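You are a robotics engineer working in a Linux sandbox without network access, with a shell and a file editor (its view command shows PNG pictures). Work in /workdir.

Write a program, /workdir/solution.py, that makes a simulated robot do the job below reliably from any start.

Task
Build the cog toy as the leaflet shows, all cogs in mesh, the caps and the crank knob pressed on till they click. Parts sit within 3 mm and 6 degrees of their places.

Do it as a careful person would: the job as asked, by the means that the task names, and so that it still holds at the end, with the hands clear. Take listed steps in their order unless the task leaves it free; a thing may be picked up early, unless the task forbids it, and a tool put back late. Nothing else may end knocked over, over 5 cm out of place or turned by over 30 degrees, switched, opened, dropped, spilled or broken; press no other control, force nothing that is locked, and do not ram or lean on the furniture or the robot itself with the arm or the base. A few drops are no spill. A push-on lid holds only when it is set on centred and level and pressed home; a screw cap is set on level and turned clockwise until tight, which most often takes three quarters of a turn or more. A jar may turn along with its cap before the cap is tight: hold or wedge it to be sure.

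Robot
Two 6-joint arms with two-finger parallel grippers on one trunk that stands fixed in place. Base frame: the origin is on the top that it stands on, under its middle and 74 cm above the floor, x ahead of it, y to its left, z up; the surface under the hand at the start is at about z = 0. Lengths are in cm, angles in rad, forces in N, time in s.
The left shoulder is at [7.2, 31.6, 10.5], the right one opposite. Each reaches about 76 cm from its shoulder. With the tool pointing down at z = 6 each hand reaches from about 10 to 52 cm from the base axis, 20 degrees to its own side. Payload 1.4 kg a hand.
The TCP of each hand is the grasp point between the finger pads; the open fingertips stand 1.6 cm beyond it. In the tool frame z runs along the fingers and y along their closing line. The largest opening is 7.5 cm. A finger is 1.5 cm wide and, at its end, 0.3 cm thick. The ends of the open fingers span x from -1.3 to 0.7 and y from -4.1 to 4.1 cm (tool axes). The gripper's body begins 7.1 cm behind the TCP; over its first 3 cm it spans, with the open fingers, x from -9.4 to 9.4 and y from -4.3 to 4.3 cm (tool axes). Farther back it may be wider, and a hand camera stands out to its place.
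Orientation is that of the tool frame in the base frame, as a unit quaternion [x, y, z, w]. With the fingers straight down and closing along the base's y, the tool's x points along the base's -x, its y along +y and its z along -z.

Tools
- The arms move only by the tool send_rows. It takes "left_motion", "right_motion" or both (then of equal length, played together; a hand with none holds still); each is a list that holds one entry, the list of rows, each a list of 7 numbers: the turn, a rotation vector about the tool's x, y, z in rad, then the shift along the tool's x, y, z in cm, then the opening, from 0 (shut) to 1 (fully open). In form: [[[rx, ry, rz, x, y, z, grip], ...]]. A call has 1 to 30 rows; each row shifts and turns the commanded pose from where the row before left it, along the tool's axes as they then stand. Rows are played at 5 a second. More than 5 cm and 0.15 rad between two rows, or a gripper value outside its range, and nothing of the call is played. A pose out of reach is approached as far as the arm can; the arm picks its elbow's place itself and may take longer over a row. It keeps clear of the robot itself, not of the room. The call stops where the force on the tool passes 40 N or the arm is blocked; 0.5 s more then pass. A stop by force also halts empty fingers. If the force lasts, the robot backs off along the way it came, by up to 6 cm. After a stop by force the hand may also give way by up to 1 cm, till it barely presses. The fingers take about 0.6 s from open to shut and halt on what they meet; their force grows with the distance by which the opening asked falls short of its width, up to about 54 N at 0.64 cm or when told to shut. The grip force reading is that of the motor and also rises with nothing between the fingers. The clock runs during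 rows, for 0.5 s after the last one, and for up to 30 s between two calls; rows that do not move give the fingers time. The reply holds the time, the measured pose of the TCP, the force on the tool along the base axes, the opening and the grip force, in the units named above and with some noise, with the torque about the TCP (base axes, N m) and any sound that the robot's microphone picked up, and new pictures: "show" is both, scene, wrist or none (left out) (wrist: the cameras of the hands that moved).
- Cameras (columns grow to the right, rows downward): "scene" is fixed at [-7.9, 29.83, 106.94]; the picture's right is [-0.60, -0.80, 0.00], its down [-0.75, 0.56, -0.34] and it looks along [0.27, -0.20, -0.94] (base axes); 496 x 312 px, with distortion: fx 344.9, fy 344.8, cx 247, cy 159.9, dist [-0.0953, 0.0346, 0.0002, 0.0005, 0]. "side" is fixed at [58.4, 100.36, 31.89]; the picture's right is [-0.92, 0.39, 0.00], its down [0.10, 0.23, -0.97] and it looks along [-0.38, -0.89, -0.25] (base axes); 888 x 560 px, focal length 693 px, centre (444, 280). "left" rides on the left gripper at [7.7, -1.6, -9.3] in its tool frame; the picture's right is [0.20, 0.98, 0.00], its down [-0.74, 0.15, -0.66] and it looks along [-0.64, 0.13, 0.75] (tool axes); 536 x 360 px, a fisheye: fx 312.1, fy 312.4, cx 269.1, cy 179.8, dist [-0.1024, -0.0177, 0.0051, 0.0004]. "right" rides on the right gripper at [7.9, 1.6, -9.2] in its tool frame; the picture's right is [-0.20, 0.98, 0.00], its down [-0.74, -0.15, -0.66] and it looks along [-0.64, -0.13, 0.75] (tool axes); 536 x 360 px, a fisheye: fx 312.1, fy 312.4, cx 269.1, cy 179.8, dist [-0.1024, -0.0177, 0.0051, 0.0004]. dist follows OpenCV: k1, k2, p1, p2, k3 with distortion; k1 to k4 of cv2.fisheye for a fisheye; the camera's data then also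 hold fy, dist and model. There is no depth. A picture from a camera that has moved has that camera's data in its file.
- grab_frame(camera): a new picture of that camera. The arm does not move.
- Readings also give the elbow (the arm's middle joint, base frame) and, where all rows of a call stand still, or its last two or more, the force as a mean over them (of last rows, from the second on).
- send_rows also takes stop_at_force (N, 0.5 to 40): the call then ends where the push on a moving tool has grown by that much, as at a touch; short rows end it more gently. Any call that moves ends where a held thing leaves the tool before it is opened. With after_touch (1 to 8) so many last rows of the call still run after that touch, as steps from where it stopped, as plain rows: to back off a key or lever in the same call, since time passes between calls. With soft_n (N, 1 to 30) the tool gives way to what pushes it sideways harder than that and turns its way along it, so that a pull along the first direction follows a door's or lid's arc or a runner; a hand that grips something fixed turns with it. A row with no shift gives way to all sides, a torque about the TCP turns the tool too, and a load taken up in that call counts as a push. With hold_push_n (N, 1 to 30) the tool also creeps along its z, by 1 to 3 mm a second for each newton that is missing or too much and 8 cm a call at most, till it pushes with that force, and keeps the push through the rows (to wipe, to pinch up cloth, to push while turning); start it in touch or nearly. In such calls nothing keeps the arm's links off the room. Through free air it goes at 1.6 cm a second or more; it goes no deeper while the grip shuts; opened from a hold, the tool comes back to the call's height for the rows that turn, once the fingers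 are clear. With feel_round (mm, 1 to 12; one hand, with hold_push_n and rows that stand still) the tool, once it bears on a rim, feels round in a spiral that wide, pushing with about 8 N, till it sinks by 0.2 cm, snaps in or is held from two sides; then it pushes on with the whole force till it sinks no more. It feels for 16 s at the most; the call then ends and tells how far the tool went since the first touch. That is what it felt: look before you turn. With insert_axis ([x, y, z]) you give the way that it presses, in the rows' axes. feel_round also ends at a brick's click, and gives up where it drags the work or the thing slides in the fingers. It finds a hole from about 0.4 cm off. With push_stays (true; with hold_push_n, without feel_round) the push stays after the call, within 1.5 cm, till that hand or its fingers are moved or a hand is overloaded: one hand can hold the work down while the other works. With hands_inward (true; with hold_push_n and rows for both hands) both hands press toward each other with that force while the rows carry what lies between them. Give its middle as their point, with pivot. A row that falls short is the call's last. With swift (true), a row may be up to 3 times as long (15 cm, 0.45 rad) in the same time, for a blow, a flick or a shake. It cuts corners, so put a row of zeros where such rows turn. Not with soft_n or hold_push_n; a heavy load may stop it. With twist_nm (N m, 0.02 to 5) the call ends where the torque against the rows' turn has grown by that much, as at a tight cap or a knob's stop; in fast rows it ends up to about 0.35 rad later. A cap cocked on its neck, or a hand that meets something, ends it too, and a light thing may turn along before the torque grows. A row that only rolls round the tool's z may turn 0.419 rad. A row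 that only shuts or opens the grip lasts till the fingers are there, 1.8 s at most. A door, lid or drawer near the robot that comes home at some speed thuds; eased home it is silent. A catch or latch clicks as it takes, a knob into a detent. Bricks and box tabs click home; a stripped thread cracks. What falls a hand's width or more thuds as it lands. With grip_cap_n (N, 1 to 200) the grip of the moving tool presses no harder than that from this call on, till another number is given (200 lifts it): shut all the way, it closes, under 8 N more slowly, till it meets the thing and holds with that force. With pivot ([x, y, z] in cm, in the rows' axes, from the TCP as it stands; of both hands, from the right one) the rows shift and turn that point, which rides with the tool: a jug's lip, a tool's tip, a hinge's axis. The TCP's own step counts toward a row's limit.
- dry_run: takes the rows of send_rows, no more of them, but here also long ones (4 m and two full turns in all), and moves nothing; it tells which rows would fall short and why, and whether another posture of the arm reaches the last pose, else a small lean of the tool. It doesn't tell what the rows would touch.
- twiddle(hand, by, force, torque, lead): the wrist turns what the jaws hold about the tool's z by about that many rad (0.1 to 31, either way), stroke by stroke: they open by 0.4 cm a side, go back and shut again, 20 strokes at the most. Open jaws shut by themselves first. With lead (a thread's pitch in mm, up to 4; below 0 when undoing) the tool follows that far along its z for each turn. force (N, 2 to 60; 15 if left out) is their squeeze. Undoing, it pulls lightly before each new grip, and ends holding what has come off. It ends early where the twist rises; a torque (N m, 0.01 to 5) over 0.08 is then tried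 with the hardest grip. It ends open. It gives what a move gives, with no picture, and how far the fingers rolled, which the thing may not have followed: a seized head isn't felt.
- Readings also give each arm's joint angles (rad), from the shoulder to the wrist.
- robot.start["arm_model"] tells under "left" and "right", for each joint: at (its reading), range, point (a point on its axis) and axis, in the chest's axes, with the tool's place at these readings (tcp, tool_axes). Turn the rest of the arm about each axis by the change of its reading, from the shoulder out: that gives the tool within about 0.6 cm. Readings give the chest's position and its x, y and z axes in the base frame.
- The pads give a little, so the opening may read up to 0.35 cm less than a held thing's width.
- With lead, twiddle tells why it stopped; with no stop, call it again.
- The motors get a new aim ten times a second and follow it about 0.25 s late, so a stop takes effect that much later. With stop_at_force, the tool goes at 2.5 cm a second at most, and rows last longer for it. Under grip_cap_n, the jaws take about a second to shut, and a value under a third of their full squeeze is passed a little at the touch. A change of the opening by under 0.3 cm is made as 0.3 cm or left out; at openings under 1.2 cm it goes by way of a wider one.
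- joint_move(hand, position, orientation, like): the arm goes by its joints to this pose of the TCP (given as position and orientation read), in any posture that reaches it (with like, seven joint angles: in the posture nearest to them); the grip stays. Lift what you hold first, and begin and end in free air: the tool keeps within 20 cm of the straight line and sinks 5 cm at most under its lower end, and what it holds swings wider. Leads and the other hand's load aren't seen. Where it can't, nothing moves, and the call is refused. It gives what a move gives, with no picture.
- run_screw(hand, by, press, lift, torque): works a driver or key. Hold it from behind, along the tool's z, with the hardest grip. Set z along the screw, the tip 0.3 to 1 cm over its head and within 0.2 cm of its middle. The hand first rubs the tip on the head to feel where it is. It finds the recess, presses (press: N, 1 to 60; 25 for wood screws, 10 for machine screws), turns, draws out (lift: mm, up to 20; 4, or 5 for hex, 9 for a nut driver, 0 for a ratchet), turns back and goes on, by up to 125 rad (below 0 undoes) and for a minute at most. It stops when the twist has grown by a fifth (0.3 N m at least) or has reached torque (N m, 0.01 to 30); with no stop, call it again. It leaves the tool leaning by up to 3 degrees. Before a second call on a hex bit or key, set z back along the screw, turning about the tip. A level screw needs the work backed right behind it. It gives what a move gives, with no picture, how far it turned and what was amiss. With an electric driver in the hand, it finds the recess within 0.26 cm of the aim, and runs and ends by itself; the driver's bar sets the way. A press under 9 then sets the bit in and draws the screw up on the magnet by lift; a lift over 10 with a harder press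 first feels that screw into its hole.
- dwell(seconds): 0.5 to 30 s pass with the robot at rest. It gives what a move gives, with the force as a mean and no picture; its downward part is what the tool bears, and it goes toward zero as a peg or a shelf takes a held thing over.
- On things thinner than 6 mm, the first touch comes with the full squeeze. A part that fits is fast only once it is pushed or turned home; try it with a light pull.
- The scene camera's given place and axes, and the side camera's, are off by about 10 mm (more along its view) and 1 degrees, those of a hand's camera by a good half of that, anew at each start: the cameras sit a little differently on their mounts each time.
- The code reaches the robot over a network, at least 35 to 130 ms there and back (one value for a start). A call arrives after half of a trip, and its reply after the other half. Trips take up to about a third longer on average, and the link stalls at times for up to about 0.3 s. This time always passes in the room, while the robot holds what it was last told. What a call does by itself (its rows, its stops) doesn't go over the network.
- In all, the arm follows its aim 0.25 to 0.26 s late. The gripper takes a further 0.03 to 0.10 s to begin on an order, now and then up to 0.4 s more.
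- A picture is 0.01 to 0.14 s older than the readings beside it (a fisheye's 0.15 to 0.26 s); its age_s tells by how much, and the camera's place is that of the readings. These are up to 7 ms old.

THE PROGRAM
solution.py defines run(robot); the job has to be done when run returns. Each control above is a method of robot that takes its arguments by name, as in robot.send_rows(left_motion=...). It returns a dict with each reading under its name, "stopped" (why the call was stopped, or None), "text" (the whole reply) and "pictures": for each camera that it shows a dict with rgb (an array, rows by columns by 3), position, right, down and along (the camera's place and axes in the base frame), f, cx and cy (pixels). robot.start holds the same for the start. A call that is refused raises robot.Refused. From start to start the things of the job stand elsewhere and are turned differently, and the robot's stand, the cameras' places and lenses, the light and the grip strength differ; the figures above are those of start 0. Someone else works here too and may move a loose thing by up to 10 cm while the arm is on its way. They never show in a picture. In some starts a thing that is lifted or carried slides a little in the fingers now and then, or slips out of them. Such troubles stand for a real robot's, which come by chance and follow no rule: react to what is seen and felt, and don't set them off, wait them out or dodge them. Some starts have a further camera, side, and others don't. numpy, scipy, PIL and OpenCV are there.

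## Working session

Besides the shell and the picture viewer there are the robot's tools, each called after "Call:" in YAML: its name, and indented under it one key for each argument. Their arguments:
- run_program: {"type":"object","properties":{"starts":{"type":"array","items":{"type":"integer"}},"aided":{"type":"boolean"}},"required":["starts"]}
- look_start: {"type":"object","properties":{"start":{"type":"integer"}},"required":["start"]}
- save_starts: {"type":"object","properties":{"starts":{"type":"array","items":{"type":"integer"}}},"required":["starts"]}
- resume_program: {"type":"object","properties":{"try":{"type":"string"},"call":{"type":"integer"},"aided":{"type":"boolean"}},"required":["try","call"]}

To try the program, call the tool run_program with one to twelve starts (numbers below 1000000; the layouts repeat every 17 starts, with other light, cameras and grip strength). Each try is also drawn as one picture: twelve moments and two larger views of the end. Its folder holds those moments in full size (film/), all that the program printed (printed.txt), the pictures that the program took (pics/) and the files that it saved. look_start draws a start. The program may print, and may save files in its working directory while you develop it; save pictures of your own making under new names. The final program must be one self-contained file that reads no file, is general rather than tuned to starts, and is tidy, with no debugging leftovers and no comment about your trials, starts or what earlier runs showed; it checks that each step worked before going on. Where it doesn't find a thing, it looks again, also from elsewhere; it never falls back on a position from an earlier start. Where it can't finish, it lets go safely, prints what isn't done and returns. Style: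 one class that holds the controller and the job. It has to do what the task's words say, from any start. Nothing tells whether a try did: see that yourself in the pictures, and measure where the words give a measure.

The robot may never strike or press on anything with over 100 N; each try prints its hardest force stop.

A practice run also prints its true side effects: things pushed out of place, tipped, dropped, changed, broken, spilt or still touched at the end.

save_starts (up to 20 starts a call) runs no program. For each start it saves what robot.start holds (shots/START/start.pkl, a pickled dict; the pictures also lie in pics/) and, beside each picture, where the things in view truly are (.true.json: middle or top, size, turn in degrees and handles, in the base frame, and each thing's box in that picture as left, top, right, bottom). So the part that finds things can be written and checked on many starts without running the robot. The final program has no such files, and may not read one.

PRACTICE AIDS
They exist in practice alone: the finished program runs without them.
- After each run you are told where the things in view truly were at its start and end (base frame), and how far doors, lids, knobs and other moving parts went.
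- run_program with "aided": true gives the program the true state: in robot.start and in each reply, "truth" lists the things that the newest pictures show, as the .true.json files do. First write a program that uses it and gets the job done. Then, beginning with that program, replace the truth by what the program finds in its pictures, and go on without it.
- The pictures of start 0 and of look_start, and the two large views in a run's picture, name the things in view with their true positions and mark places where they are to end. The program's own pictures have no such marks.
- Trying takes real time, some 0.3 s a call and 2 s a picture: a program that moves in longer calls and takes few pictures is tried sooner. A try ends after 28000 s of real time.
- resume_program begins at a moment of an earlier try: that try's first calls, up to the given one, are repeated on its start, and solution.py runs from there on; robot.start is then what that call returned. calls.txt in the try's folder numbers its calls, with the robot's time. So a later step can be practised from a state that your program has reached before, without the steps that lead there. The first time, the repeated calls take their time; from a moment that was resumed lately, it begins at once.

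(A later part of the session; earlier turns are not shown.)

```bash
cd /workdir; cp -r src dev/src_v5; wc -l src/*.py; cat src/build.sh; cat src/a_base.py
```

```text
   631 src/a_base.py
   360 src/b_ctrl.py
   434 src/c_1look.py
   540 src/c_2job.py
    26 src/m_dry.py
    38 src/m_flip.py
     6 src/m_main.py
    16 src/m_resume.py
    32 src/m_stress.py
    37 src/m_stress2.py
    44 src/z_dev.py
  2164 total
#!/bin/bash
# usage: build.sh main-file
cd /workdir/src; cat a_base.py b_ctrl.py $(ls c_*.py 2>/dev/null) z_dev.py $1 > ../solution.py; python -c "compile(open('/workdir/solution.py').read(),'s','exec')"
"""Builds the cog toy of the leaflet with two arms and their hand cameras.

The hand cameras survey the table; the same pictures calibrate the arms. Each part is then
measured from close by, picked, measured again in the fingers together with the board, put on
its axle and checked. Lengths are in cm, angles in rad, poses are 4 x 4 matrices.
"""
from contextlib import suppress
from itertools import product
from types import SimpleNamespace as Record

import cv2
import numpy as np
from numpy.linalg import inv, norm
from scipy.spatial.transform import Rotation

DEG = np.pi / 180

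# The arm: the offset before each joint, the joint axes, and the TCP beyond the last joint.
LINKS = np.array([(0, 0, 10.51), (2, 0, 0), (0, 0, 26.4), (-6, 0, 24.5), (0, 0, 7.35), (0, 0, 0)])
AXES = np.eye(3)[[2, 1, 1, 1, 0, 2]]
TCP = np.array([4.4, 0, 16.7])
FULL_OPENING = 7.5
# Which of the seven readings are these joints, and what they read at zero.
JOINTS, JOINT_ZERO = [0, 1, 3, 4, 5, 6], np.array([0, 0, 0, 0, np.pi / 2, 0])
# What the readings do not tell, as a mean and a spread: joint offsets, the camera's mount,
# sag per N m of gravity, and backlash.
ERROR_MEAN = np.array([[0] * 6, [0] * 6, [0, .06, .07, .35, 2, 0], [-.15, 0, 0, 0, 0, -.04]]) * DEG
ERROR_SPREAD = np.array([[1.5, 1.5, 1.5, 3, 3, 3], [30, 30, 30, .7, .7, .7],
                         [.01, .1, .15, .4, .8, .8], [.1, .05, .03, .05, .1, .1]]) * DEG
STAND_SPREAD = np.array([1, 1, 1, .015, .015, .015])
# A finger's corners in the tool frame, level by level, with y counted from its pad.
FINGER = np.array([[(.7, 0, 1.6), (.7, .3, 1.6), (-.6, .3, 1.6), (-.6, 0, 1.6)],
                   [(.7, 0, -1.3), (.7, .75, -1.3), (-3.5, .9, -1.3), (-3.5, 0, -1.3)],
                   [(.8, 0, -4.8), (.8, 2.4, -4.8), (-5.8, 2.3, -3.1), (-5.8, 0, -3.1)],
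                   [(.8, 0, -6.8), (.8, 2.5, -6.8), (-9.8, 2.5, -3.5), (-9.8, 0, -3.5)]])
# Roughly what the robot keeps apart, as balls with their radius last: those on a finger, the
# right hand and the wrist from those on the base, the arm's first joint and its second.
FINGER_BALLS = np.array([(-.6, 0, -.6, 1.3), (-.6, 1.8, -5.8, 1.6)])
HAND_BALLS = np.array([(-5.7, 0, -8.5, 5.7), (8.7, 1.9, -12, 2.7), (3.3, 1.6, -10.2, 1.5)])
WRIST_BALLS = np.array([(-11.4, 0, 6.3, 4.4), (3.5, 0, 6.8, 5.5)])
BODY_BALLS = [np.array([(-1.1, 0, 1.1, 6.9), (-15.2, 0, 4.3, 13.3), (-1.4, 0, 8.1, 3.5),
                        (-4.4, 0, 17.2, 2.8), (-9.7, 0, 28.7, 2.5)]),
              np.array([(7.8, 0, -5.3, 1.1), (1.4, 0, -.9, 5.3)]),
              np.array([(-1.4, 0, 5.8, 4.8), (-.5, 0, 10.9, 3.4)])]
PARKED_RADIUS = 5.3

PAD = np.array([.08, 0, 1.15])
TILTS = np.array([-25, -18, -10, 0, 10, 20, 30, 37, 44]) * DEG
RIM_TILTS = np.array([-20, -10, 0, 44, 48]) * DEG
TRANSIT = 12.5
HOVER = 3.5
RELAY = 2.
STEEPEST = 32 * DEG
PATIENCE = 400.
UP = np.array([0, 0, 1.])
# The map of heights: its cell, its corner and its rows and columns.
CELL, MAP_CORNER, MAP_SIZE = .25, np.array([-20, -90]), (720, 440)

# The toy. Axles: place on the board and height of the top.
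BOARD = Record(length=29.6, width=16., corner=1.5, height=1.98)
AXLES = np.array([(-8.832, .802, 7.5), (-3.305, -1.777, 6.5), (.628, 2.897, 6.),
                  (5.213, -.32, 6.), (9.965, 2.649, 6.)])
AXLE_RADIUS = .49
BORE = .535
HUB_RADIUS = 1.26
DISC = 1.18
PINION = Record(teeth=8, foot=1.5)
PIN = Record(offset=2.75, radius=.37, height=.95)
TOOTH = ((-.552, .325), (0, .281), (.388, .133))
THREE_TEETH = 3.6
# Width is where the fingers hold a part, and tips how high above its foot they end.
KINDS = {
    'short spacer': Record(colour='white', radius=1., height=.9, teeth=0, width=2., tips=.12),
    'tall spacer': Record(colour='black', radius=1., height=2.4, teeth=0, width=2., tips=1.),
    'cap': Record(colour='orange', radius=1.04, height=1.5, teeth=0, width=2.08, tips=.4),
    'knob': Record(colour='wood', radius=.9, height=4., teeth=0, width=1.8, tips=2.4),
    'red cog': Record(colour='red', radius=4.4, height=2.2, teeth=16, width=2.52, tips=1.36),
    'yellow cog': Record(colour='yellow', radius=3.9, height=2.7, teeth=14, width=4.78, tips=1.5),
    'green cog': Record(colour='green', radius=2.9, height=2.2, teeth=10, width=2.52, tips=1.36),
    'blue cog': Record(colour='blue', radius=3.4, height=2.2, teeth=12, width=2.52, tips=1.36),
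    'purple cog': Record(colour='purple', radius=2.9, height=2.2, teeth=10, width=2.52, tips=1.36),
}
PRESSED = ('cap', 'knob')
POSTURES = ('upright', 'lying', 'inverted')
# The leaflet's steps: the part, its axle and the height at which it ends.
SEAT = BOARD.height + .9
STEPS = [Record(kind=kind, axle=axle, height=height) for kind, axle, height in (
    [('short spacer', axle, BOARD.height) for axle in (1, 2, 3, 4)]
    + [('tall spacer', 0, BOARD.height), ('green cog', 2, SEAT), ('yellow cog', 1, SEAT),
       ('blue cog', 3, SEAT), ('purple cog', 4, SEAT), ('red cog', 0, BOARD.height + 2.4)]
    + [('cap', axle, AXLES[axle, 2] - .85) for axle in range(5)]
    + [('knob', 0, BOARD.height + 2.4 + DISC)])]
# The cog that each one meshes with when it is put on, and that one's teeth at its level.
MATES = {'yellow cog': ('green cog', 10), 'blue cog': ('green cog', 10),
         'purple cog': ('blue cog', 12), 'red cog': ('yellow cog', PINION.teeth)}
LEAFLET = Record(width=42., lean=27 * DEG, wall=18.)

# Hand poses that between them show the whole table: bearing, reach, height, tilt and roll.
SURVEY = [(-70, 19, 14, 5, -50), (-30, 20, 14, 10, -50), (-10, 20, 14, 20, -50),
          (20, 20, 14, 20, -50), (30, 24, 14, 20, -50), (50, 24, 14, 0, -80), (40, 20, 14, 0, 50),
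          (40, 20, 14, 0, 80), (30, 24, 14, 0, 50), (-10, 20, 14, 20, 50), (-40, 19, 14, 5, 80)]

# Colours as log red/green, log blue/green and log brightness, each relative to the table.
PALETTE = [('table', 0, 0, 0), ('table', 0, .04, -.45), ('white', .11, .12, .3),
           ('white', .17, .13, -.15), ('black', .08, .08, -1.15), ('black', .17, .18, -.65),
           ('wood', .31, -.15, .15),
           ('wood', .41, -.24, -.45), ('wood', .17, -.1, .3), ('orange', .67, -.52, -.1),
           ('orange', .8, -.65, -.6), ('orange', .55, -.34, 0),
           ('red', .9, .07, -.45), ('red', 1.2, 0, -1.1), ('yellow', .34, -.7, 0),
           ('yellow', .45, -1.2, -.6), ('green', -.33, -.3, -.35), ('green', -.55, -.55, -.9),
           ('blue', -.27, .6, -.5), ('purple', .47, .72, -.7)]
COLOURS = ['hidden'] + sorted({entry[0] for entry in PALETTE})


# ---------------------------------------------------------------- poses and the arm's geometry

def pose(shift=(0, 0, 0), turn=(0, 0, 0)):
    """Poses from shifts and rotation vectors, singly or stacked."""
    shift, turn = np.broadcast_arrays(np.array(shift, float), np.array(turn, float))
    out = np.zeros(shift.shape[:-1] + (4, 4))
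    matrices = Rotation.from_rotvec(turn.reshape(-1, 3).copy()).as_matrix()
    out[..., :3, :3] = matrices.reshape(shift.shape + (3,))
    out[..., :3, 3] = shift
    out[..., 3, 3] = 1
    return out


def about(axis, angle):
    """A turn about the axis 'x', 'y' or 'z'."""
    return pose(turn=np.multiply.outer(angle, np.eye(3)['xyz'.index(axis)]))


def raised(frame, height):
    return pose(np.multiply.outer(height, (0, 0, 1))) @ frame


def gap(to, origin):
    """The shift and the turn, along the base axes, that lead from one pose to another."""
    turn = to[..., :3, :3] @ np.swapaxes(origin[..., :3, :3], -1, -2)
    vector = Rotation.from_matrix(turn.reshape(-1, 3, 3)).as_rotvec().reshape(turn.shape[:-1])
    return np.concatenate([to[..., :3, 3] - origin[..., :3, 3], vector], -1)


def moved(frame, step):
    """The pose after such a shift and turn."""
    out = pose(turn=step[..., 3:]) @ frame
    out[..., :3, 3] = frame[..., :3, 3] + step[..., :3]
    return out


def apply(frame, points):
    return points @ np.swapaxes(frame[..., :3, :3], -1, -2) + frame[..., None, :3, 3]


def unit(vectors):
    return vectors / (norm(vectors, axis=-1, keepdims=True) + 1e-12)


def wrap(angle, period=2 * np.pi):
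    return (angle + period / 2) % period - period / 2


def heading(frame):
    """The turn about the vertical of a thing that stands or lies, told by its y axis."""
    return np.arctan2(-frame[..., 0, 1], frame[..., 1, 1])


def slant(tool):
    """How far a z axis is from pointing straight down."""
    return np.arccos((-tool[..., 2, 2]).clip(-1, 1))


def joint_frames(foot, angles):
    """The frames of the six joints and, last, that of the TCP."""
    links = pose(LINKS, AXES * angles[..., None])
    frames = [pose(foot)]
    for joint in range(6):
        frames.append(frames[-1] @ links[..., joint, :, :])
    return frames[1:] + [frames[-1] @ pose(TCP)]


def forward(foot, angles):
    return joint_frames(foot, angles)[-1]


def inverse(foot, tool):
    """The joint angles for tool poses; not a number where the arm is too short."""
    wrist = tool[..., :3, 3] - tool[..., :3, :3] @ TCP - foot
    swing = np.arctan2(wrist[..., 1], wrist[..., 0])
    rest = about('z', -swing) @ tool
    pitch = np.arctan2(rest[..., 0, 2], rest[..., 2, 2]) % (2 * np.pi)
    out = norm(wrist[..., :2], axis=-1) - LINKS[1, 0] - LINKS[4, 2] * np.sin(pitch)
    up = wrist[..., 2] - LINKS[0, 2] - LINKS[4, 2] * np.cos(pitch)
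    upper, fore = LINKS[2, 2], norm(LINKS[3])
    cosine = (out ** 2 + up ** 2 - upper ** 2 - fore ** 2) / (2 * upper * fore)
    bend = np.arccos(np.where(np.abs(cosine) < .97, cosine, np.nan))
    shoulder = np.arctan2(out, up) - np.arctan2(fore * np.sin(bend), upper + fore * np.cos(bend))
    elbow = bend - np.arctan2(LINKS[3, 0], LINKS[3, 2])
    return np.stack([swing, shoulder, elbow, pitch - shoulder - elbow,
                     -np.arcsin(rest[..., 1, 2].clip(-1, 1)),
                     np.arctan2(rest[..., 1, 0], rest[..., 1, 1])], -1)


def gravity_torques(angles):
    """What the arm's own weight puts on each joint, in N m."""
    frames = joint_frames((0, 0, 0), angles)
    at = [frame[..., :3, 3] for frame in frames]
    masses = [(1, 1.3, (at[1] + at[2]) / 2), (2, 1., (at[2] + at[3]) / 2), (3, .6, at[4]),
              (5, .9, apply(frames[6], np.array([[-3., 0, -9]]))[..., 0, :])]
    return np.stack([sum((np.cross(centre - at[joint], (0, 0, -.0981 * mass))
                          * (frames[joint][..., :3, :3] @ AXES[joint])).sum(-1)
                         for last, mass, centre in masses if last >= joint)
                     for joint in range(6)], -1)


def body_room(hand, angles, opening):
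    """About how much nearer the robot would let the hand come to its body or its other arm."""
    frames, finger = joint_frames(hand.foot, angles), FINGER_BALLS + (0, opening / 2, 0, 0)
    own = np.vstack([finger, finger * (1, -1, 1, 1), HAND_BALLS * (1, hand.side, 1, 1)])
    centres = np.concatenate([apply(frames[-1], own[:, :3]), apply(frames[3], WRIST_BALLS[:, :3])], -2)
    gaps = [(norm(centres[..., None, :] - apply(frame, balls[:, :3])[..., None, :, :], axis=-1)
             - balls[:, 3]).min(-1) for frame, balls in zip([np.eye(4), *frames], BODY_BALLS)]
    gaps.append(norm(centres[..., :2] - hand.foot[:2] * (1, -1), axis=-1) - PARKED_RADIUS)
    return (np.min(gaps, 0) - np.r_[own[:, 3], WRIST_BALLS[:, 3]]).min(-1)


def finger_corners(opening):
    """Both fingers' corners, as (finger, level, corner, xyz)."""
    one = FINGER + (0, opening / 2, 0)
    return np.array([one, one * (1, -1, 1)])


def hand_points(opening, side):
    """Points on the hand in the tool frame, each with the room to be kept below it."""
    corners = finger_corners(opening)
    flank = np.linspace(corners[:, :, 1], corners[:, :, 2], 4, axis=2)
    corners = np.concatenate([corners[:, :, [0, 3]], flank], 2)
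    edges = np.linspace(corners[:, :-1], corners[:, 1:], 4, endpoint=False).reshape(-1, 3)
    camera = [(x, side * y, z) for x, z in ((9.4, -8), (6.5, -7.6), (9.4, -10.5)) for y in (.2, 3)]
    body = [(x, y, z) for x, z in ((-9.4, -9), (0, -7.3)) for y in (-4.2, 0, 4.2)]
    points = np.vstack([edges, corners[:, -1].reshape(-1, 3), camera, body])
    return np.c_[points, (.2 * (1.6 - points[:, 2])).clip(0, .6)]


def wrist_points(frames):
    """Points on the wrist's motor, which stands out behind the roll axis, and on its sides."""
    return apply(frames[3], np.array([(-8.5, y, z) for y in (-3, 3) for z in (3.5, 11)]
                                     + [(-4, 0, 0), (0, -4.5, 7), (0, 4.5, 7)], float))


# ---------------------------------------------------------------- models of the things

def circle(radius, sides=32):
    angle = np.arange(sides) * 2 * np.pi / sides
    return radius * np.c_[np.cos(angle), np.sin(angle)] / np.cos(np.pi / sides) ** .5


def toothed(teeth):
    flank = np.array([(teeth / 4 + out, -half) for out, half in TOOTH])
    flank[0, 0] = np.sqrt(flank[0, 0] ** 2 - flank[0, 1] ** 2)
    tooth = np.vstack([flank, flank[::-1] * (1, -1)])
    return np.vstack([tooth @ turn[:2, :2].T
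                      for turn in about('z', np.arange(teeth) * 2 * np.pi / teeth)])


def board_outline():
    inner = np.array([BOARD.length, BOARD.width]) / 2 - BOARD.corner
    arcs = []
    for quarter, signs in enumerate(((1, 1), (-1, 1), (-1, -1), (1, -1))):
        angle = (quarter + np.linspace(0, 1, 6)) * np.pi / 2
        arcs.append(inner * signs + BOARD.corner * np.c_[np.cos(angle), np.sin(angle)])
    sides = [np.linspace(arcs[i][-1], arcs[(i + 1) % 4][0], (46, 24)[i % 2])[1:-1]
             for i in range(4)]
    return np.vstack([piece for pair in zip(arcs, sides) for piece in pair])


def solid(outline, bottom, top, at=(0, 0), rounding=0., chamfer=0., levels=3, hole=0.):
    """An upright prism. Each sample of its edges holds a point, a tangent, the normals of the
    two faces that meet there, and whether it is sharp enough to show inside the silhouette."""
    profile = [(0, bottom)]
    if rounding:
        profile += [(rounding * (1 - np.cos(a)), top - rounding * (1 - np.sin(a)))
                    for a in np.linspace(0, np.pi / 2, 5)]
    else:
        profile += [(0, top - chamfer), (chamfer, top)] if chamfer else [(0, top)]
    following = np.roll(outline, -1, 0)
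    along = np.c_[unit(following - outline), np.zeros(len(outline))]
    out, up = np.cross(along, (0, 0, 1)), np.array([0, 0, 1.]) + 0 * along
    middles = np.c_[(outline + following) / 2 + at, np.zeros(len(outline))]
    corners = np.c_[outline + at, np.zeros(len(outline))]
    slopes = unit(np.diff(profile, axis=0))
    faces = [-up] + [rise * out + inset * up for inset, rise in slopes] + [up]
< truncated lines 309-337 >
...(spec.radius), 0, spec.height, hole=BORE)] + mouths
    upper = [solid(circle(HUB_RADIUS), DISC, spec.height, levels=2)]
    if kind == 'yellow cog':
        upper = [solid(toothed(PINION.teeth), PINION.foot, spec.height, levels=1)]
    if kind == 'red cog':
        upper += [solid(circle(PIN.radius, 12), DISC, DISC + PIN.height, (PIN.offset, 0), chamfer=.1)]
    return [solid(toothed(spec.teeth), 0, DISC, levels=1)] + upper + mouths


def board_model():
    return [solid(board_outline(), 0, BOARD.height, levels=1)] + [
        solid(circle(AXLE_RADIUS, 16), BOARD.height, top, (x, y), chamfer=.15, levels=7)
        for x, y, top in AXLES]


def solids(shape):
    return [body for body in shape if body.radii is not None]


def placed(shape, seat):
    """A model's solids as they stand at an upright pose."""
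    return [Record(edges=body.edges @ seat[:3, :3].T + np.outer((1, 0, 0, 0, 0), seat[:3, 3]),
                   at=seat[:2, :2] @ body.at + seat[:2, 3], bearings=body.bearings + heading(seat),
                   radii=body.radii, hole=body.hole, bottom=body.bottom + seat[2, 3],
                   top=body.top + seat[2, 3])
            for body in solids(shape)]


def drum(body, margin=0.):
    """Points on the two rims of the cylinder round a solid."""
    rim = circle(body.radii.max() + margin, 16) + body.at
    return np.array([(x, y, z) for x, y in rim for z in (body.bottom, body.top)])


def flipped(kind):
    return raised(about('x', np.pi), KINDS[kind].height)


def twins(kind):
    """The turns of a part after which it looks the same, or nearly."""
    spec = KINDS[kind]
    if spec.teeth:
        return about('z', np.arange(spec.teeth) * 2 * np.pi / spec.teeth)
    return np.array([np.eye(4), flipped(kind)])


def nearest_twin(kind, frame, like):
    frames, column = frame @ twins(kind), 0 if KINDS[kind].teeth else 2
    return frames[(frames[:, :3, column] @ like[:3, column]).argmax()]


def needed(kind, done=0):
    """How many parts of a kind the steps after so many call for."""
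    return sum(step.kind == kind for step in STEPS[done:])


def clamped(kind, frame):
    """Where a part at this pose in the tool frame comes to lie as the fingers shut on it."""
    axis, middle = frame[..., :3, 2], middle_of(kind, frame)
    square = unit(axis * np.where(np.abs(axis[..., 1:2]) > .7, (0, 1, 0), (1, 0, 1)))
    return pose(middle * (1, 0, 1), np.cross(axis, square)) @ pose(-middle) @ frame


def middle_of(kind, frame):
    return frame[..., :3, 3] + frame[..., :3, 2] * KINDS[kind].height / 2


def lowest_of(kind, frame):
    """The height of a part's lowest point."""
    spec, cos = KINDS[kind], frame[..., 2, 2].clip(-1, 1)
    rims = ((0, spec.radius), (DISC * bool(spec.teeth), spec.radius), (spec.height, spec.width / 2))
    return frame[..., 2, 3] + np.min([z * cos - radius * np.sqrt(1 - cos ** 2) for z, radius in rims], 0)


def posture(frame):
    return 'upright' if frame[2, 2] > .6 else 'inverted' if frame[2, 2] < -.6 else 'lying'


def resting(kind, spot, yaw, lean):
    """The pose of a part that stands over a spot, its axis leaning so far from the vertical."""
    frame = about('z', yaw) @ about('y', lean) @ pose((0, 0, -KINDS[kind].height / 2))
    return pose(spot) @ raised(frame, -lowest_of(kind, frame))


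def loose(shift, turn, lift=0., lean=0.):
    """The covariance of a thing that may have slid and turned on what it stands on."""
    return np.diag(np.square([shift, shift, lift, lean, lean, turn]))


def first_hit(shape, eye, rays):
    """How far rays from the eye go before they meet one of the solids."""
    nearest = np.full(len(rays), np.inf)
    rise = np.where(np.abs(rays[:, 2]) < 1e-9, 1e-9, rays[:, 2])
    flat = (rays[:, :2] ** 2).sum(1) + 1e-12
    for body in solids(shape):
        start = eye[:2] - body.at
        middle = -(rays[:, :2] @ start) / flat
        half = np.sqrt(np.maximum(middle ** 2 - (start @ start - body.radii.max() ** 2) / flat, 0))
        ends = np.sort([(body.bottom - eye[2]) / rise, (body.top - eye[2]) / rise], 0)
        enter = np.maximum(np.maximum(ends[0], middle - half), 0)
        leave = np.minimum(ends[1], middle + half)
        which = np.flatnonzero(leave > enter)
        run = enter[which, None] + (leave - enter)[which, None] * np.linspace(.02, .98, 12)
        x, y = (start[i] + run * rays[which, i, None] for i in (0, 1))
        rim = np.interp(np.arctan2(y, x), body.bearings, body.radii, period=2 * np.pi)
        inside = (np.hypot(x, y) + .02 < rim) & (np.hypot(x, y) > 1.06 * body.hole)
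        nearest[which] = np.minimum(nearest[which], np.where(inside, run, np.inf).min(1))
    return nearest


def in_sight(points, eye, things):
    """Which points none of these things, given as (shape, pose), hides from the eye."""
    rays = points - eye
    hits = [first_hit(shape, apply(inv(at), eye[None])[0], unit(rays) @ at[:3, :3])
            for shape, at in things]
    return np.min(hits, 0) > norm(rays, axis=1) - .25


def visible_edges(shape, frame, eye, others=()):
    """The edge samples that an eye sees: points, tangents and outward directions in the thing's
    frame, and which of them lie on a silhouette."""
    points, tangents, one, two, sharp = np.vstack([b.edges for b in shape]).transpose(1, 0, 2)
    toward = apply(inv(frame), eye[None]) - points
    fronts = [(toward * normal).sum(1) >= 0 for normal in (one, two)]
    outline = fronts[0] != fronts[1]
    keep = np.flatnonzero(outline | (fronts[0] & (sharp[:, 2] > 0)))
    keep = keep[in_sight(apply(frame, points[keep]), eye, [(shape, frame), *others])]
    return points[keep], tangents[keep], (one + two)[keep], outline[keep]


# ---------------------------------------------------------------- pictures

def stretch(lens, angle):
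    """The radius at which the fisheye shows a ray at this angle from its axis."""
    return angle * np.polyval([*lens['dist'][::-1], 1], angle ** 2)


def project(lens, points):
    """The pixels of points given in the camera's frame."""
    radius = np.hypot(points[..., 0], points[..., 1]) + 1e-9
    angle = np.arctan2(radius, points[..., 2])
    scale = np.where(angle < 1.25, stretch(lens, angle), 9) / radius
    return points[..., :2] * scale[..., None] * (lens['f'], lens['fy']) + (lens['cx'], lens['cy'])


def unproject(lens, pixels):
    """The unit rays of pixels, in the camera's frame."""
    flat = (np.asarray(pixels, float) - (lens['cx'], lens['cy'])) / (lens['f'], lens['fy'])
    table = np.linspace(0, 1.25, 500)
    angle = np.interp(norm(flat, axis=-1), stretch(lens, table), table)[..., None]
    return np.concatenate([np.sin(angle) * unit(flat), np.cos(angle)], -1)


def pixels_of(view, points):
    return project(view.lens, apply(inv(view.camera), points))


def lookup(image, pixels):
    """The image's values at these pixels; zero outside it."""
    column, row = np.moveaxis(np.rint(pixels).astype(int), -1, 0)
    inside = (column >= 0) & (column < image.shape[1]) & (row >= 0) & (row < image.shape[0])
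    return (image[row * inside, column * inside].T * inside.T).T


def shows(view, *colours):
    return np.isin(view.labels, [COLOURS.index(colour) for colour in colours])


def tones(rgb):
    logs = np.log(cv2.GaussianBlur(rgb, (0, 0), .8) + 4)
    return np.dstack([logs[..., 0] - logs[..., 1], logs[..., 2] - logs[..., 1], logs.mean(2)])


def table_chroma(views):
    """The commonest chroma of the ground right before the robot."""
    spots = np.dstack([*np.mgrid[8:45, -30:31], np.zeros((37, 61))])
    seen = np.vstack([lookup(tones(view.rgb), pixels_of(view, spots)).reshape(-1, 3) for view in views])
    seen = seen[seen[:, 2] > 4.3, :2]
    chroma = np.median(seen, 0)
    for width in (.16, .1, .07):
        chroma = np.median(seen[norm(seen - chroma, axis=1) < width], 0)
    return chroma


def classify(rgb, usable, chroma):
    """Each pixel's colour name as an index, given about the table's chroma."""
    tone = tones(rgb)
    coarse, fit = tone[::4, ::4], usable[::4, ::4] & (tone[::4, ::4, 2] > 4)
    for width in (.06, .07):
        table = fit & (norm(coarse[..., :2] - chroma, axis=2) < width)
        if table.sum() > 150:
            chroma = np.median(coarse[table][:, :2], 0)
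    weight = table.astype(np.float32)
    overall = np.median(coarse[table if table.sum() > 150 else fit][:, 2])
    local = ((cv2.GaussianBlur(coarse[..., 2] * weight, (0, 0), 6) + .01 * overall)
             / (cv2.GaussianBlur(weight, (0, 0), 6) + .01))
    tone[..., :2] -= chroma
    tone[..., 2] -= cv2.resize(local, rgb.shape[1::-1])
    scale = np.float32([1, 1, .16])
    marks = np.float32([entry[1:] for entry in PALETTE])
    nearest = (tone @ (2 * marks * scale).T - marks ** 2 @ scale).argmax(2)
    names = np.uint8([COLOURS.index(entry[0]) for entry in PALETTE])
    return names[nearest] * usable


def find_edges(image, pixels, normals, width):
    """The offset and the strength of the best edge along each normal. In a one-channel image
    only a fall counts."""
    step = .5 if width < 8 else 1.
    run = np.arange(-width - 3 * step, width + 3.2 * step, step)
    spots = (pixels[:, None] + normals[:, None] * run[:, None]).astype(np.float32)
    side = np.float32(.7 * normals[:, None, ::-1] * (1, -1))
    profile = sum(cv2.remap(image, spots + k * side, None, cv2.INTER_CUBIC,
                            borderMode=cv2.BORDER_REPLICATE) for k in (-1, 0, 1)) / 3
    change = (profile[:, 3:] + profile[:, 2:-1] - profile[:, 1:-2] - profile[:, :-3]) / 2
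    strength = norm(change, axis=2) if change.ndim == 3 else np.maximum(-change, 0)
    offsets = (run[2:-3] + run[3:-2]) / 2
    before, at, after = strength[:, :-2], strength[:, 1:-1], strength[:, 2:]
    score = at * (at >= before) * (at >= after) * np.exp(-.5 * (offsets / width) ** 2)
    best = np.arange(len(score)), score.argmax(1)
    vertex = (before - after)[best] / ((before + after - 2 * at)[best] - 1e-9)
    return offsets[best[1]] + step / 2 * vertex.clip(-2, 2), at[best] * (score[best] > 0)


def view_noise(view, frame, slack=1.):
    """The covariance that a picture's own uncertain place gives the pose of a thing in it."""
    lever = np.eye(6)
    lever[:3, 3:] = np.cross(frame[:3, 3] - view.camera[:3, 3], np.eye(3))
    return lever * (slack * np.repeat((.06, .002), 3)) ** 2 @ lever.T


def fit(view, shape, frame, covariance, coarse=(), fine=(2.5, 1.5, 1.2), region=None, others=()):
    """Fits a model to a picture: with the coarse widths its silhouette to a region, then with
    the fine ones all its edges to the colours. None where too little of it is in sight."""
    prior, guess = np.eye(7) / .3 ** 2, frame
    prior[:6, :6] = inv(covariance + 1e-10 * np.eye(6))
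    if len(coarse):
        region = cv2.GaussianBlur(region.astype(np.float32) * 60, (0, 0), 1)
    bias, edges, seen_at = 0., None, None
    for count, width in enumerate((*coarse, *fine)):
        rough = count < len(coarse)
        if edges is None or norm(gap(frame, seen_at) * (1, 1, 1, 5, 5, 5)) > .3:
            edges, seen_at = visible_edges(shape, frame, view.camera[:3, 3], others), frame
        points, tangents, outward = (vectors @ frame[:3, :3].T for vectors in edges[:3])
        around = pixels_of(view, points + frame[:3, 3] + .01 * np.eye(4)[:, None, 1:])
        pixels, slopes = around[0], (around[1:] - around[0]).transpose(1, 2, 0) / .01
        normals = unit((slopes @ tangents[..., None])[:, ::-1, 0] * (1, -1))
        pull = (normals[..., None] * slopes).sum(1)
        sign = np.where((pull * outward).sum(1) < 0, -1, 1)[:, None]
        use = lookup(view.clear, pixels) & (edges[3] | (not rough))
        if use.sum() < 12:
            return None
        normals, pull, points = (normals * sign)[use], (pull * sign)[use], points[use]
        offset, strength = find_edges(region if rough else view.rgb, pixels[use], normals, width)
        rows = np.c_[pull, np.cross(points, pull), edges[3][use]]
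        trust = np.minimum(strength / 12, 1) * min(1, 80 / use.sum()) / (1.5 if rough else .5) ** 2
        offset = offset - bias * rows[:, 6]
        state, step = np.r_[gap(frame, guess), bias], np.zeros(7)
        for scale in (width, width / 2, max(width / 4, .4)):
            weight = trust / (1 + ((offset - rows @ step) / scale) ** 2)
            normal, gradient = rows.T * weight @ rows, rows.T @ (weight * offset)
            step = np.linalg.solve(normal + prior, gradient - prior @ state)
        frame, bias = moved(frame, step[:6]), bias + step[6]
    left = offset - rows @ step
    agree = (np.abs(left) < (2 if rough else .8)) * np.minimum(strength / 6, 1)
    # What the picture alone says of the pose, as an offset from the result and its covariance.
    alone = inv(normal + np.diag(np.array([3, 3, 3, .3, .3, .3, .3]) ** -2.))
    return Record(pose=frame, support=agree.mean(), count=int(use.sum()),
                  share=use.sum() / len(use), offset=(alone @ (gradient - normal @ step))[:6],
                  covariance=alone[:6, :6], spread=inv(normal + prior)[:6, :6],
                  outline=(agree @ edges[3][use]) / max(edges[3][use].sum(), 1),
                  pixels=pixels[use], agree=agree)


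def from_above(views, height, *colours):
    """A map, in cells twice the usual size, of how often a spot showed these colours."""
    x, y = np.indices(np.array(MAP_SIZE) // 2)[::-1] * 2 * CELL + MAP_CORNER[:, None, None]
    spots = np.dstack([x, y, np.full(x.shape, height)])
    votes, looks = 0. * x, .2
    for view in views:
        pixels = pixels_of(view, spots)
        weight = lookup(view.clear, pixels) * (40 / norm(spots - view.camera[:3, 3], axis=2)) ** 2
        votes, looks = votes + weight * lookup(shows(view, *colours), pixels), looks + weight
    return votes / looks


def best_rectangle(layers, pattern, headings):
    """The score and the pose at which a pattern, one mask of x and y for each layer of such a
    map, covers most of them."""
    x, y = np.meshgrid(*[np.arange(-24, 24.1, 2 * CELL)] * 2)
    results = []
    for angle in headings:
        cos, sin = np.cos(angle), np.sin(angle)
        masks = pattern(cos * x + sin * y, cos * y - sin * x)
        score = sum(cv2.filter2D(np.float32(layer), -1, np.float32(mask / mask.sum()),
                                 borderType=cv2.BORDER_CONSTANT) for layer, mask in zip(layers, masks))
        _, top, _, where = cv2.minMaxLoc(score)
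        results.append((top, *where, angle))
    top, *cell, angle = max(results)
    return top, pose((*(MAP_CORNER + 2 * CELL * np.array(cell)), 0), angle * UP)


def stamp(ground, points, top):
    """Raises a map of heights to this top within the hull of these points."""
    hull = cv2.convexHull(np.int32((points[:, :2] - MAP_CORNER) / CELL + .5))
    patch = cv2.fillConvexPoly(np.zeros(MAP_SIZE, np.uint8), hull, 1)
    np.maximum(ground, top, out=ground, where=patch > 0)


def height_at(ground, spots):
    return lookup(ground, (spots[..., :2] - MAP_CORNER) / CELL)
```

```bash
cd /workdir; cat src/b_ctrl.py
```

```text
class CogToy:
    """The controller of both arms and the job. A step that fails raises RuntimeError."""

    def __init__(self, robot):
        self.robot = robot
        self.hands = [self.new_hand(robot.start, name, index)
                      for index, name in enumerate(('left', 'right'))]
        self.stand = np.zeros(6)
        self.errors = np.array([ERROR_MEAN, ERROR_MEAN])
        self.sightings = []
        self.models = {**{kind: model(kind) for kind in KINDS}, 'board': board_model()}
        self.parts = []
        self.last_seen = {}
        self.board = None
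        self.leaflet = None
        self.table = None
        self.furniture = self.map_furniture()
        self.reply = None
        self.clicks = 0
        self.take_readings(robot.start)

    # ------------------------------------------------------------ readings and calibration

    @staticmethod
    def new_hand(start, name, index):
        arm, side = start['arm_model'][name], 1 if name == 'right' else -1
        signs = np.array([side, 1, 1, 1, side, side])
        return Record(name=name, index=index, side=side, signs=signs,
                      foot=np.add(arm['point'][0], start['chest position']) * (1, 1, 0),
                      limits=np.sort((np.array(arm['range'])[JOINTS].T - JOINT_ZERO) * signs, 0),
                      angles=None, play=np.zeros(6), grip=1., chroma=None,
                      mount=None, tips=None, held=None, tried=[])

    def take_readings(self, reply):
        self.reply = reply
        self.clicks += any(sound in str(reply.get('heard')) for sound in ('snap', 'click'))
        for hand in self.hands:
            angles = (np.array(reply[hand.name + '_joint angles'])[JOINTS] - JOINT_ZERO) * hand.signs
            if hand.angles is not None:
                hand.play = (hand.play + (angles - hand.angles) / .003).clip(-1, 1)
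            turn = Rotation.from_quat(reply[hand.name + '_orientation']).as_rotvec()
            hand.angles, hand.reading = angles, pose(reply[hand.name + '_position'], turn)
            hand.opening = reply[hand.name + '_opening']
            if hand.held:
                hand.held.pose = self.tool(hand) @ hand.held.in_hand

    def bend(self, index, torques, play):
        """How far the joints truly stand from their readings."""
        errors = self.errors[index]
        return errors[..., 0, :] + errors[..., 2, :] * torques + errors[..., 3, :] * play

    def true_pose(self, hand, angles, play=0):
        angles = angles + self.bend(hand.index, gravity_torques(angles), play)
        return pose(self.stand[:3], self.stand[3:]) @ forward(hand.foot, angles)

    def tool(self, hand):
        """Where the hand truly is."""
        rest = inv(forward(hand.foot, hand.angles)) @ hand.reading
        return self.true_pose(hand, hand.angles, hand.play) @ rest

    def angles_for(self, hand, tool, play=0, rounds=2):
        """The joint readings at which the hand truly has this pose."""
        true = angles = inverse(hand.foot, inv(pose(self.stand[:3], self.stand[3:])) @ tool)
        for _ in range(rounds):
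            angles = true - self.bend(hand.index, gravity_torques(np.nan_to_num(angles)), play)
        return angles

    def camera_of(self, shot, change=np.zeros((3, 6))):
        """Where a hand camera truly was, if need be with stand, joints and mount changed."""
        stand, mount = self.stand + change[0], self.errors[shot.index, 1] + change[2]
        angles = shot.angles + self.bend(shot.index, shot.torques, shot.play) + change[1]
        return (pose(stand[:3], stand[3:]) @ forward(shot.foot, angles) @ shot.mount
                @ pose(mount[..., :3], mount[..., 3:]))

    def in_hand_pixels(self, hand, points, change=np.zeros(6)):
        mount = self.errors[hand.index, 1] + change
        return project(hand.lens, apply(inv(hand.mount @ pose(mount[:3], mount[3:])), points))

    def note(self, view, found, mark, frame):
        """Keeps a fit, which put a landmark at this pose, for the calibration."""
        covariance = found.covariance + view_noise(view, frame)
        self.sightings.append(Record(
            **vars(view.shot), seen=inv(view.camera) @ frame, offset=found.offset,
            whiten=np.linalg.cholesky(inv(covariance)).T, mark=mark))

    def calibrate(self, rounds, views):
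        """Adjusts the arms' errors and the landmarks to all sightings and to the fingertips,
        and then the places of these views."""
        marks = list({id(each.mark): each.mark for each in self.sightings}.values())
        spread = np.r_[STAND_SPREAD, ERROR_SPREAD.ravel(), ERROR_SPREAD.ravel(),
                       np.tile((20, 20, 1), len(marks))]
        for _ in range(rounds):
            normal, gradient = np.diag(spread ** -2.), np.zeros(len(spread))
            gradient[:54] = np.r_[self.stand, (self.errors - ERROR_MEAN).ravel()] / spread[:54] ** 2
            terms = [self.fingertip_terms(hand) for hand in self.hands if hand.tips is not None]
            for columns, rows, misfit in terms + self.sighting_terms(marks):
                normal[np.ix_(columns, columns)] += rows.T @ rows
                gradient[columns] += rows.T @ misfit
            step = -np.linalg.solve(normal, gradient)
            self.stand = self.stand + step[:6]
            self.errors = self.errors + step[6:54].reshape(2, 4, 6)
            for mark, (x, y, yaw) in zip(marks, step[54:].reshape(-1, 3)):
                mark.pose = moved(mark.pose, np.array([x, y, 0, 0, 0, yaw]))
        for view in views:
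            view.camera = self.camera_of(view.shot)

    def fingertip_terms(self, hand):
        tips = finger_corners(FULL_OPENING)[:, 0, 0] + np.outer((1, -1), (0, .06, 0))
        misfit = np.array([(self.in_hand_pixels(hand, tips, change) - hand.tips).ravel() / .7
                           for change in 1e-5 * np.eye(7)[:, 1:]])
        return 12 + 24 * hand.index + np.arange(6), (misfit[1:] - misfit[0]).T / 1e-5, misfit[0]

    def sighting_terms(self, marks):
        if not self.sightings:
            return []
        each = Record(**{key: np.array([getattr(one, key) for one in self.sightings])
                         for key in vars(self.sightings[0]) if key != 'mark'})
        places = np.array([one.mark.pose for one in self.sightings])
        gaps = np.stack([gap(places, self.camera_of(each, change.reshape(3, 6)) @ each.seen)
                         for change in 1e-5 * np.eye(19)[:, 1:]], -1)
        slopes = each.whiten @ (gaps[..., 1:] - gaps[..., :1]) / 1e-5
        misfit = (each.whiten @ (gaps[..., :1] - each.offset[..., None]))[..., 0]
        joints = slopes[..., 6:12]
        rows = np.concatenate([slopes, joints * each.torques[:, None], joints * each.play[:, None],
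                               each.whiten[..., [0, 1, 5]]], -1)
        size = (misfit ** 2).sum(1)
        trust = (1 + size / max(8, 3 * np.median(size))) ** -.5
        first = {id(mark): 54 + 3 * number for number, mark in enumerate(marks)}
        return [(np.r_[:6, 6 + 24 * one.index + np.arange(24), first[id(one.mark)] + np.arange(3)],
                 rows[i] * trust[i], misfit[i] * trust[i]) for i, one in enumerate(self.sightings)]

    # ------------------------------------------------------------ what is in the way

    def map_furniture(self):
        """A map of the heights of the robot's own stand, of the leaflet and of the wall. What
        lies beyond the table counts as a low step."""
        ground = np.zeros(MAP_SIZE, np.float32)
        if self.table is not None:
            stamp(ground, self.table, .6)
            ground = .6 - ground
        stamp(ground, circle(5.5), 6.8)
        stamp(ground, circle(4.2), 11.5)
        stamp(ground, np.vstack([circle(2.2), circle(2.2) - (18, 0)]), 60)
        for hand in self.hands:
            stamp(ground, circle(3.4) + hand.foot[:2], 14)
            stamp(ground, np.array([(-1, -1), (-1, 1), (1, 1), (1, -1)]) * (3.8, 10.4) + hand.foot[:2], .6)
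        if self.leaflet is not None:
            cells = np.dstack(np.indices(MAP_SIZE)[::-1]) * CELL + MAP_CORNER - self.leaflet[:2, 3]
            behind, along = np.moveaxis(cells @ self.leaflet[:2, :2], 2, 0)
            slope = ((behind + .8) / np.tan(LEAFLET.lean)).clip(0, 29)
            ground += np.where(behind > LEAFLET.wall, 80,
                               slope * (np.abs(along) < LEAFLET.width / 2 + 1.5))
        return ground

    def heights(self, without=None):
        """A map of how high all things stand, each a little wider than it is. Of the part that
        is left out, only a crank pin stays."""
        ground = self.furniture.copy()
        bodies = [(body, part.pose) for part in self.loose_parts() for body in solids(self.models[part.kind])
                  if part is not without or body.at.any()]
        if self.board:
            rim = board_outline() + .3 * np.sign(board_outline())
            stamp(ground, apply(self.board.pose, np.c_[rim, 0 * rim[:, 0]]), BOARD.height)
            bodies += [(body, self.board.pose) for body in self.toy()[1:]]
        for body, frame in bodies:
            stamp(ground, apply(frame, drum(body, .5)), apply(frame, drum(body))[:, 2].max())
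        return ground

    def room(self, hand, angles, ground, opening, load=None):
        """The least height to spare under the hand, and under what it carries, at these readings."""
        points = hand_points(opening, hand.side)
        if load:
            spec = KINDS[load.kind]
            rims = np.array([(x * size, y * size, z) for x, y in circle(spec.radius, 12)
                             for size, z in ((1, 0), (1, spec.height), (.6, 0), (.2, 0))])
            points = np.vstack([points, np.c_[apply(load.in_hand, rims), np.zeros(len(rims))]])
        angles = angles + self.bend(hand.index, gravity_torques(angles), 0)
        stand = pose(self.stand[:3], self.stand[3:])
        frames = [stand @ frame for frame in joint_frames(hand.foot, angles)]
        spots = apply(frames[-1], points[:, :3]) - points[:, 3:] * UP
        spots = np.concatenate([spots, wrist_points(frames)], -2)
        return (spots[..., 2] - height_at(ground, spots)).min(-1)

    @staticmethod
    def leeway(hand, angles):
        """How far the tightest joint is from its limit."""
        return np.nan_to_num(np.minimum(angles - hand.limits[0], hand.limits[1] - angles).min(-1),
                             nan=-1)

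    # ------------------------------------------------------------ moving

    @staticmethod
    def rows(hand, readings, still=0):
        """The rows that take a hand through these poses, as its readings would tell them."""
        poses = np.concatenate([hand.reading[None], np.reshape(readings, (-1, 4, 4))])
        steps = gap(inv(poses[:-1]) @ poses[1:], np.eye(4))
        steps = np.vstack([np.roll(steps, 3, 1), np.zeros((still, 6))])
        return [[*map(float, step), float(hand.grip)] for step in steps]

    def reaches(self, hand, path):
        """Asks the robot whether it would follow these joint angles."""
        rows = self.rows(hand, forward(hand.foot, path[::-(len(path) // 30 + 1)][::-1]))
        reply = self.robot.dry_run(**{hand.name + '_motion': [rows]})
        if 'short' in reply['text']:  #dbg
            self.log('  dry', len(rows), reply['text'])  #dbg
        return f'{hand.name} hand would fall short' not in reply

    def play_rows(self, hand, readings=(), still=0, **options):
        """Takes the hand through these poses, and tells why it stopped short, if it did."""
        rows = self.rows(hand, readings, still)
        batches = np.array_split(np.arange(len(rows)), -(-len(rows) // 30))
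        for batch in batches:
            show = options.get('show', 'none') if batch is batches[-1] else 'none'
            self.take_readings(self.robot.send_rows(
                **{hand.name + '_motion': [[rows[i] for i in batch]], **options, 'show': show}))
            self.log_reply(hand)  #dbg
            stopped = self.reply['stopped'] or next((key for key in self.reply if 'reach' in key), None)
            if hand.held and stopped:
                self.take_readings(self.robot.dwell(seconds=.8))
                self.log_reply(hand)  #dbg
            if hand.held and hand.opening < min(KINDS[hand.held.kind].width, THREE_TEETH) - .9:
                part, hand.held = hand.held, None
                self.forget(part)
                self.set_grip(hand, KINDS[part.kind].width + 1.1)
                raise RuntimeError(f'the {part.kind} slipped out of the fingers')
            if stopped:
                return stopped
        return None

    def joint_path(self, hand, stops):
        """Joint angles from where the hand is through these stops, a row apart."""
        path = [hand.angles]
        for stop in stops:
            poses = forward(hand.foot, np.linspace(path[-1], stop, 9))
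            steps = gap(poses[1:], poses[:-1])
            rows = 8 * max(norm(steps[:, :3], axis=1).max() / 4, norm(steps[:, 3:], axis=1).max() / .13)
            path += list(np.linspace(path[-1], stop, int(rows) + 2)[1:])
        return np.array(path[1:])

    def stance(self, hand, bearing, reach=20., height=14., tilt=5., roll=0.):
        """A pose told from the arm's foot; bearing and roll in degrees toward the other arm."""
        return (pose(hand.foot) @ about('z', hand.side * bearing * DEG) @ pose((reach, 0, height))
                @ about('y', -tilt * DEG) @ about('z', hand.side * roll * DEG) @ about('y', np.pi))

    def overhead(self, hand, angles, height):
        """Joint angles above these, high enough to cross the table."""
        tool = self.true_pose(hand, angles)
        rise = max(0., height - tool[2, 3])
        outward = np.array([np.cos(angles[0]), np.sin(angles[0]), 0])
        steps = np.array([(*(-pull * outward[:2]), rise, *(lean * np.cross(outward, UP)))
                          for pull in (0, 2, -2, 4, -4, 7, -7) for lean in np.arange(0, 41, 5) * DEG])
        options = self.angles_for(hand, moved(tool, steps))
        fine = self.leeway(hand, options) > 3 * DEG
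        if not fine.any():
            return angles
        return options[fine][body_room(hand, options[fine], hand.opening).clip(None, 2).argmax()]

    def travel(self, hand, goal, tucked=False, below=0., **options):
        """Goes to a pose by the shortest of a few ways that keeps clear of all things, if the
        hand can then go on so far below it."""
        there, lowest = self.angles_for(hand, raised(goal, np.array([0, -below])))
        if self.leeway(hand, there) < 0:
            raise RuntimeError('a pose is out of reach')
        if not hand.held and abs(hand.grip * FULL_OPENING - hand.opening) > .5:
            self.play_rows(hand, still=1)
        folded = self.angles_for(hand, self.stance(hand, 0))
        ways = [] if tucked else [[there]]
        for height in (TRANSIT, TRANSIT + 3):
            up, down = (self.overhead(hand, angles, height) for angles in (hand.angles, there))
            tucks = [np.r_[angles[0], folded[1:5], angles[5]] for angles in (up, down)]
            ways += [[up, there], [down, there], [up, down, there],
                     [up, np.r_[down[0], up[1:]], down, there], [up, np.r_[up[0], down[1:]], down, there],
                     [up, tucks[0], there], [up, *tucks, down, there]][5 * tucked:]
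        ground, ends = self.heights().clip(2), np.array([hand.angles, there])
        enough = min(1.2, *self.room(hand, ends, ground, hand.opening, hand.held) - .15)
        best = Record(spare=min(enough, 0) - .4, path=None)
        for way in ways:
            path = self.joint_path(hand, way)
            between = np.linspace([hand.angles, *path[:-1]], path, 4)[1:]
            spare = self.room(hand, between, ground, hand.opening, hand.held).min()
            if spare > best.spare + .1 and self.reaches(hand, np.vstack([path, lowest])):
                best = Record(spare=spare, path=path)
            if best.spare >= enough:
                break
        self.log('travel', hand.name, goal[:3, 3], 'way', len(way), 'rows', best.path is not None and len(best.path), round(best.spare, 2), round(enough, 2))  #dbg
        if best.path is None:
            raise RuntimeError('there is no clear way')
        stopped = self.play_rows(hand, forward(hand.foot, best.path), **options)
        if stopped:
            raise RuntimeError(stopped)

    def glide(self, hand, goal, stride=1., **options):
        """Goes to a pose along a straight line."""
        here = self.tool(hand)
        step = gap(goal, here)
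        count = int(max(norm(step[:3]) / stride, norm(step[3:]) / .1)) + 1
        poses = moved(here, np.outer(np.arange(1, count + 1) / count, step))
        angles = self.angles_for(hand, poses, hand.play)
        if self.leeway(hand, angles).min() < -8 * DEG:
            raise RuntimeError('a pose is out of reach')
        angles = angles.clip(hand.limits[0] + .01, hand.limits[1] - .01)
        stopped = self.play_rows(hand, forward(hand.foot, angles), **{'still': 1, **options})
        miss = gap(self.tool(hand), goal)  #dbg
        self.log('  glide', step[:3], 'miss', miss[:3], miss[3:] / DEG, 'F', self.reply[hand.name + '_force'])  #dbg
        if stopped:
            raise RuntimeError(stopped)

    def close_in(self, hand, goal, heights, within):
        """Comes down to a pose by these heights, working off what friction leaves it aside."""
        for height in heights:
            self.glide(hand, raised(goal, height))
        for _ in range(3):
            miss = gap(self.tool(hand), goal)
            if norm(miss[:2]) < within:
                break
            self.glide(hand, raised(goal, min(miss[2], heights[-1])))

    def sink(self, hand, depth):
        """Lowers the hand gently and tells how far it fell short; then it barely presses."""
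        goal = raised(self.tool(hand), -depth)
        self.glide(hand, goal, .3, still=2)
        short = self.tool(hand)[2, 3] - goal[2, 3]
        if short > .55:
            self.glide(hand, raised(self.tool(hand), short - .35))
        return short

    def feel(self, hand):
        """Feels for the hole in a spiral, pushing lightly straight down."""
        down = [float(each) for each in -self.tool(hand)[2, :3]]
        self.play_rows(hand, still=5, hold_push_n=6, feel_round=5, insert_axis=down)

    def press(self, hand):
        """Pushes down ever harder till there is a click, and eases off."""
        clicks, wound = self.clicks, 0.
        while self.clicks == clicks and wound < 9 and self.reply[hand.name + '_force'][2] < 28:
            goal = raised(self.tool(hand), -1.2 if wound else -2.2)
            self.glide(hand, goal, .4, still=2)
            wound += max(self.tool(hand)[2, 3] - goal[2, 3], .1)
        self.glide(hand, raised(self.tool(hand), max(wound - .35, 0)))

    def set_grip(self, hand, opening):
        hand.grip = float(np.clip(opening / FULL_OPENING, 0, 1))
        self.play_rows(hand, still=1)

    def park(self, hand):
        """Folds an arm away from the other one, as far as the wall allows."""
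        goals = np.array([self.stance(hand, bearing, 17, tilt=10) for bearing in (-45, -20, 5)])
        goal = goals[(self.room(hand, self.angles_for(hand, goals), self.furniture, FULL_OPENING) > 0).argmax()]
        if norm(gap(goal, self.tool(hand))[:3]) > 4:
            self.travel(hand, goal)

    def log(self, *words):  #dbg
        print(self.robot.calls, *words, file=LOG, flush=True)  #dbg

    def log_reply(self, hand):  #dbg
        extra = {k: v for k, v in self.reply.items() if not k.startswith(('left_', 'right_', 'chest', 'right joints', 'left joints', 'stopped in')) and k not in ('text', 'pictures', 'time', 'truth') and v}  #dbg
        if extra:  #dbg
            self.log('  REPLY', extra, 'opening', hand.opening)  #dbg
```

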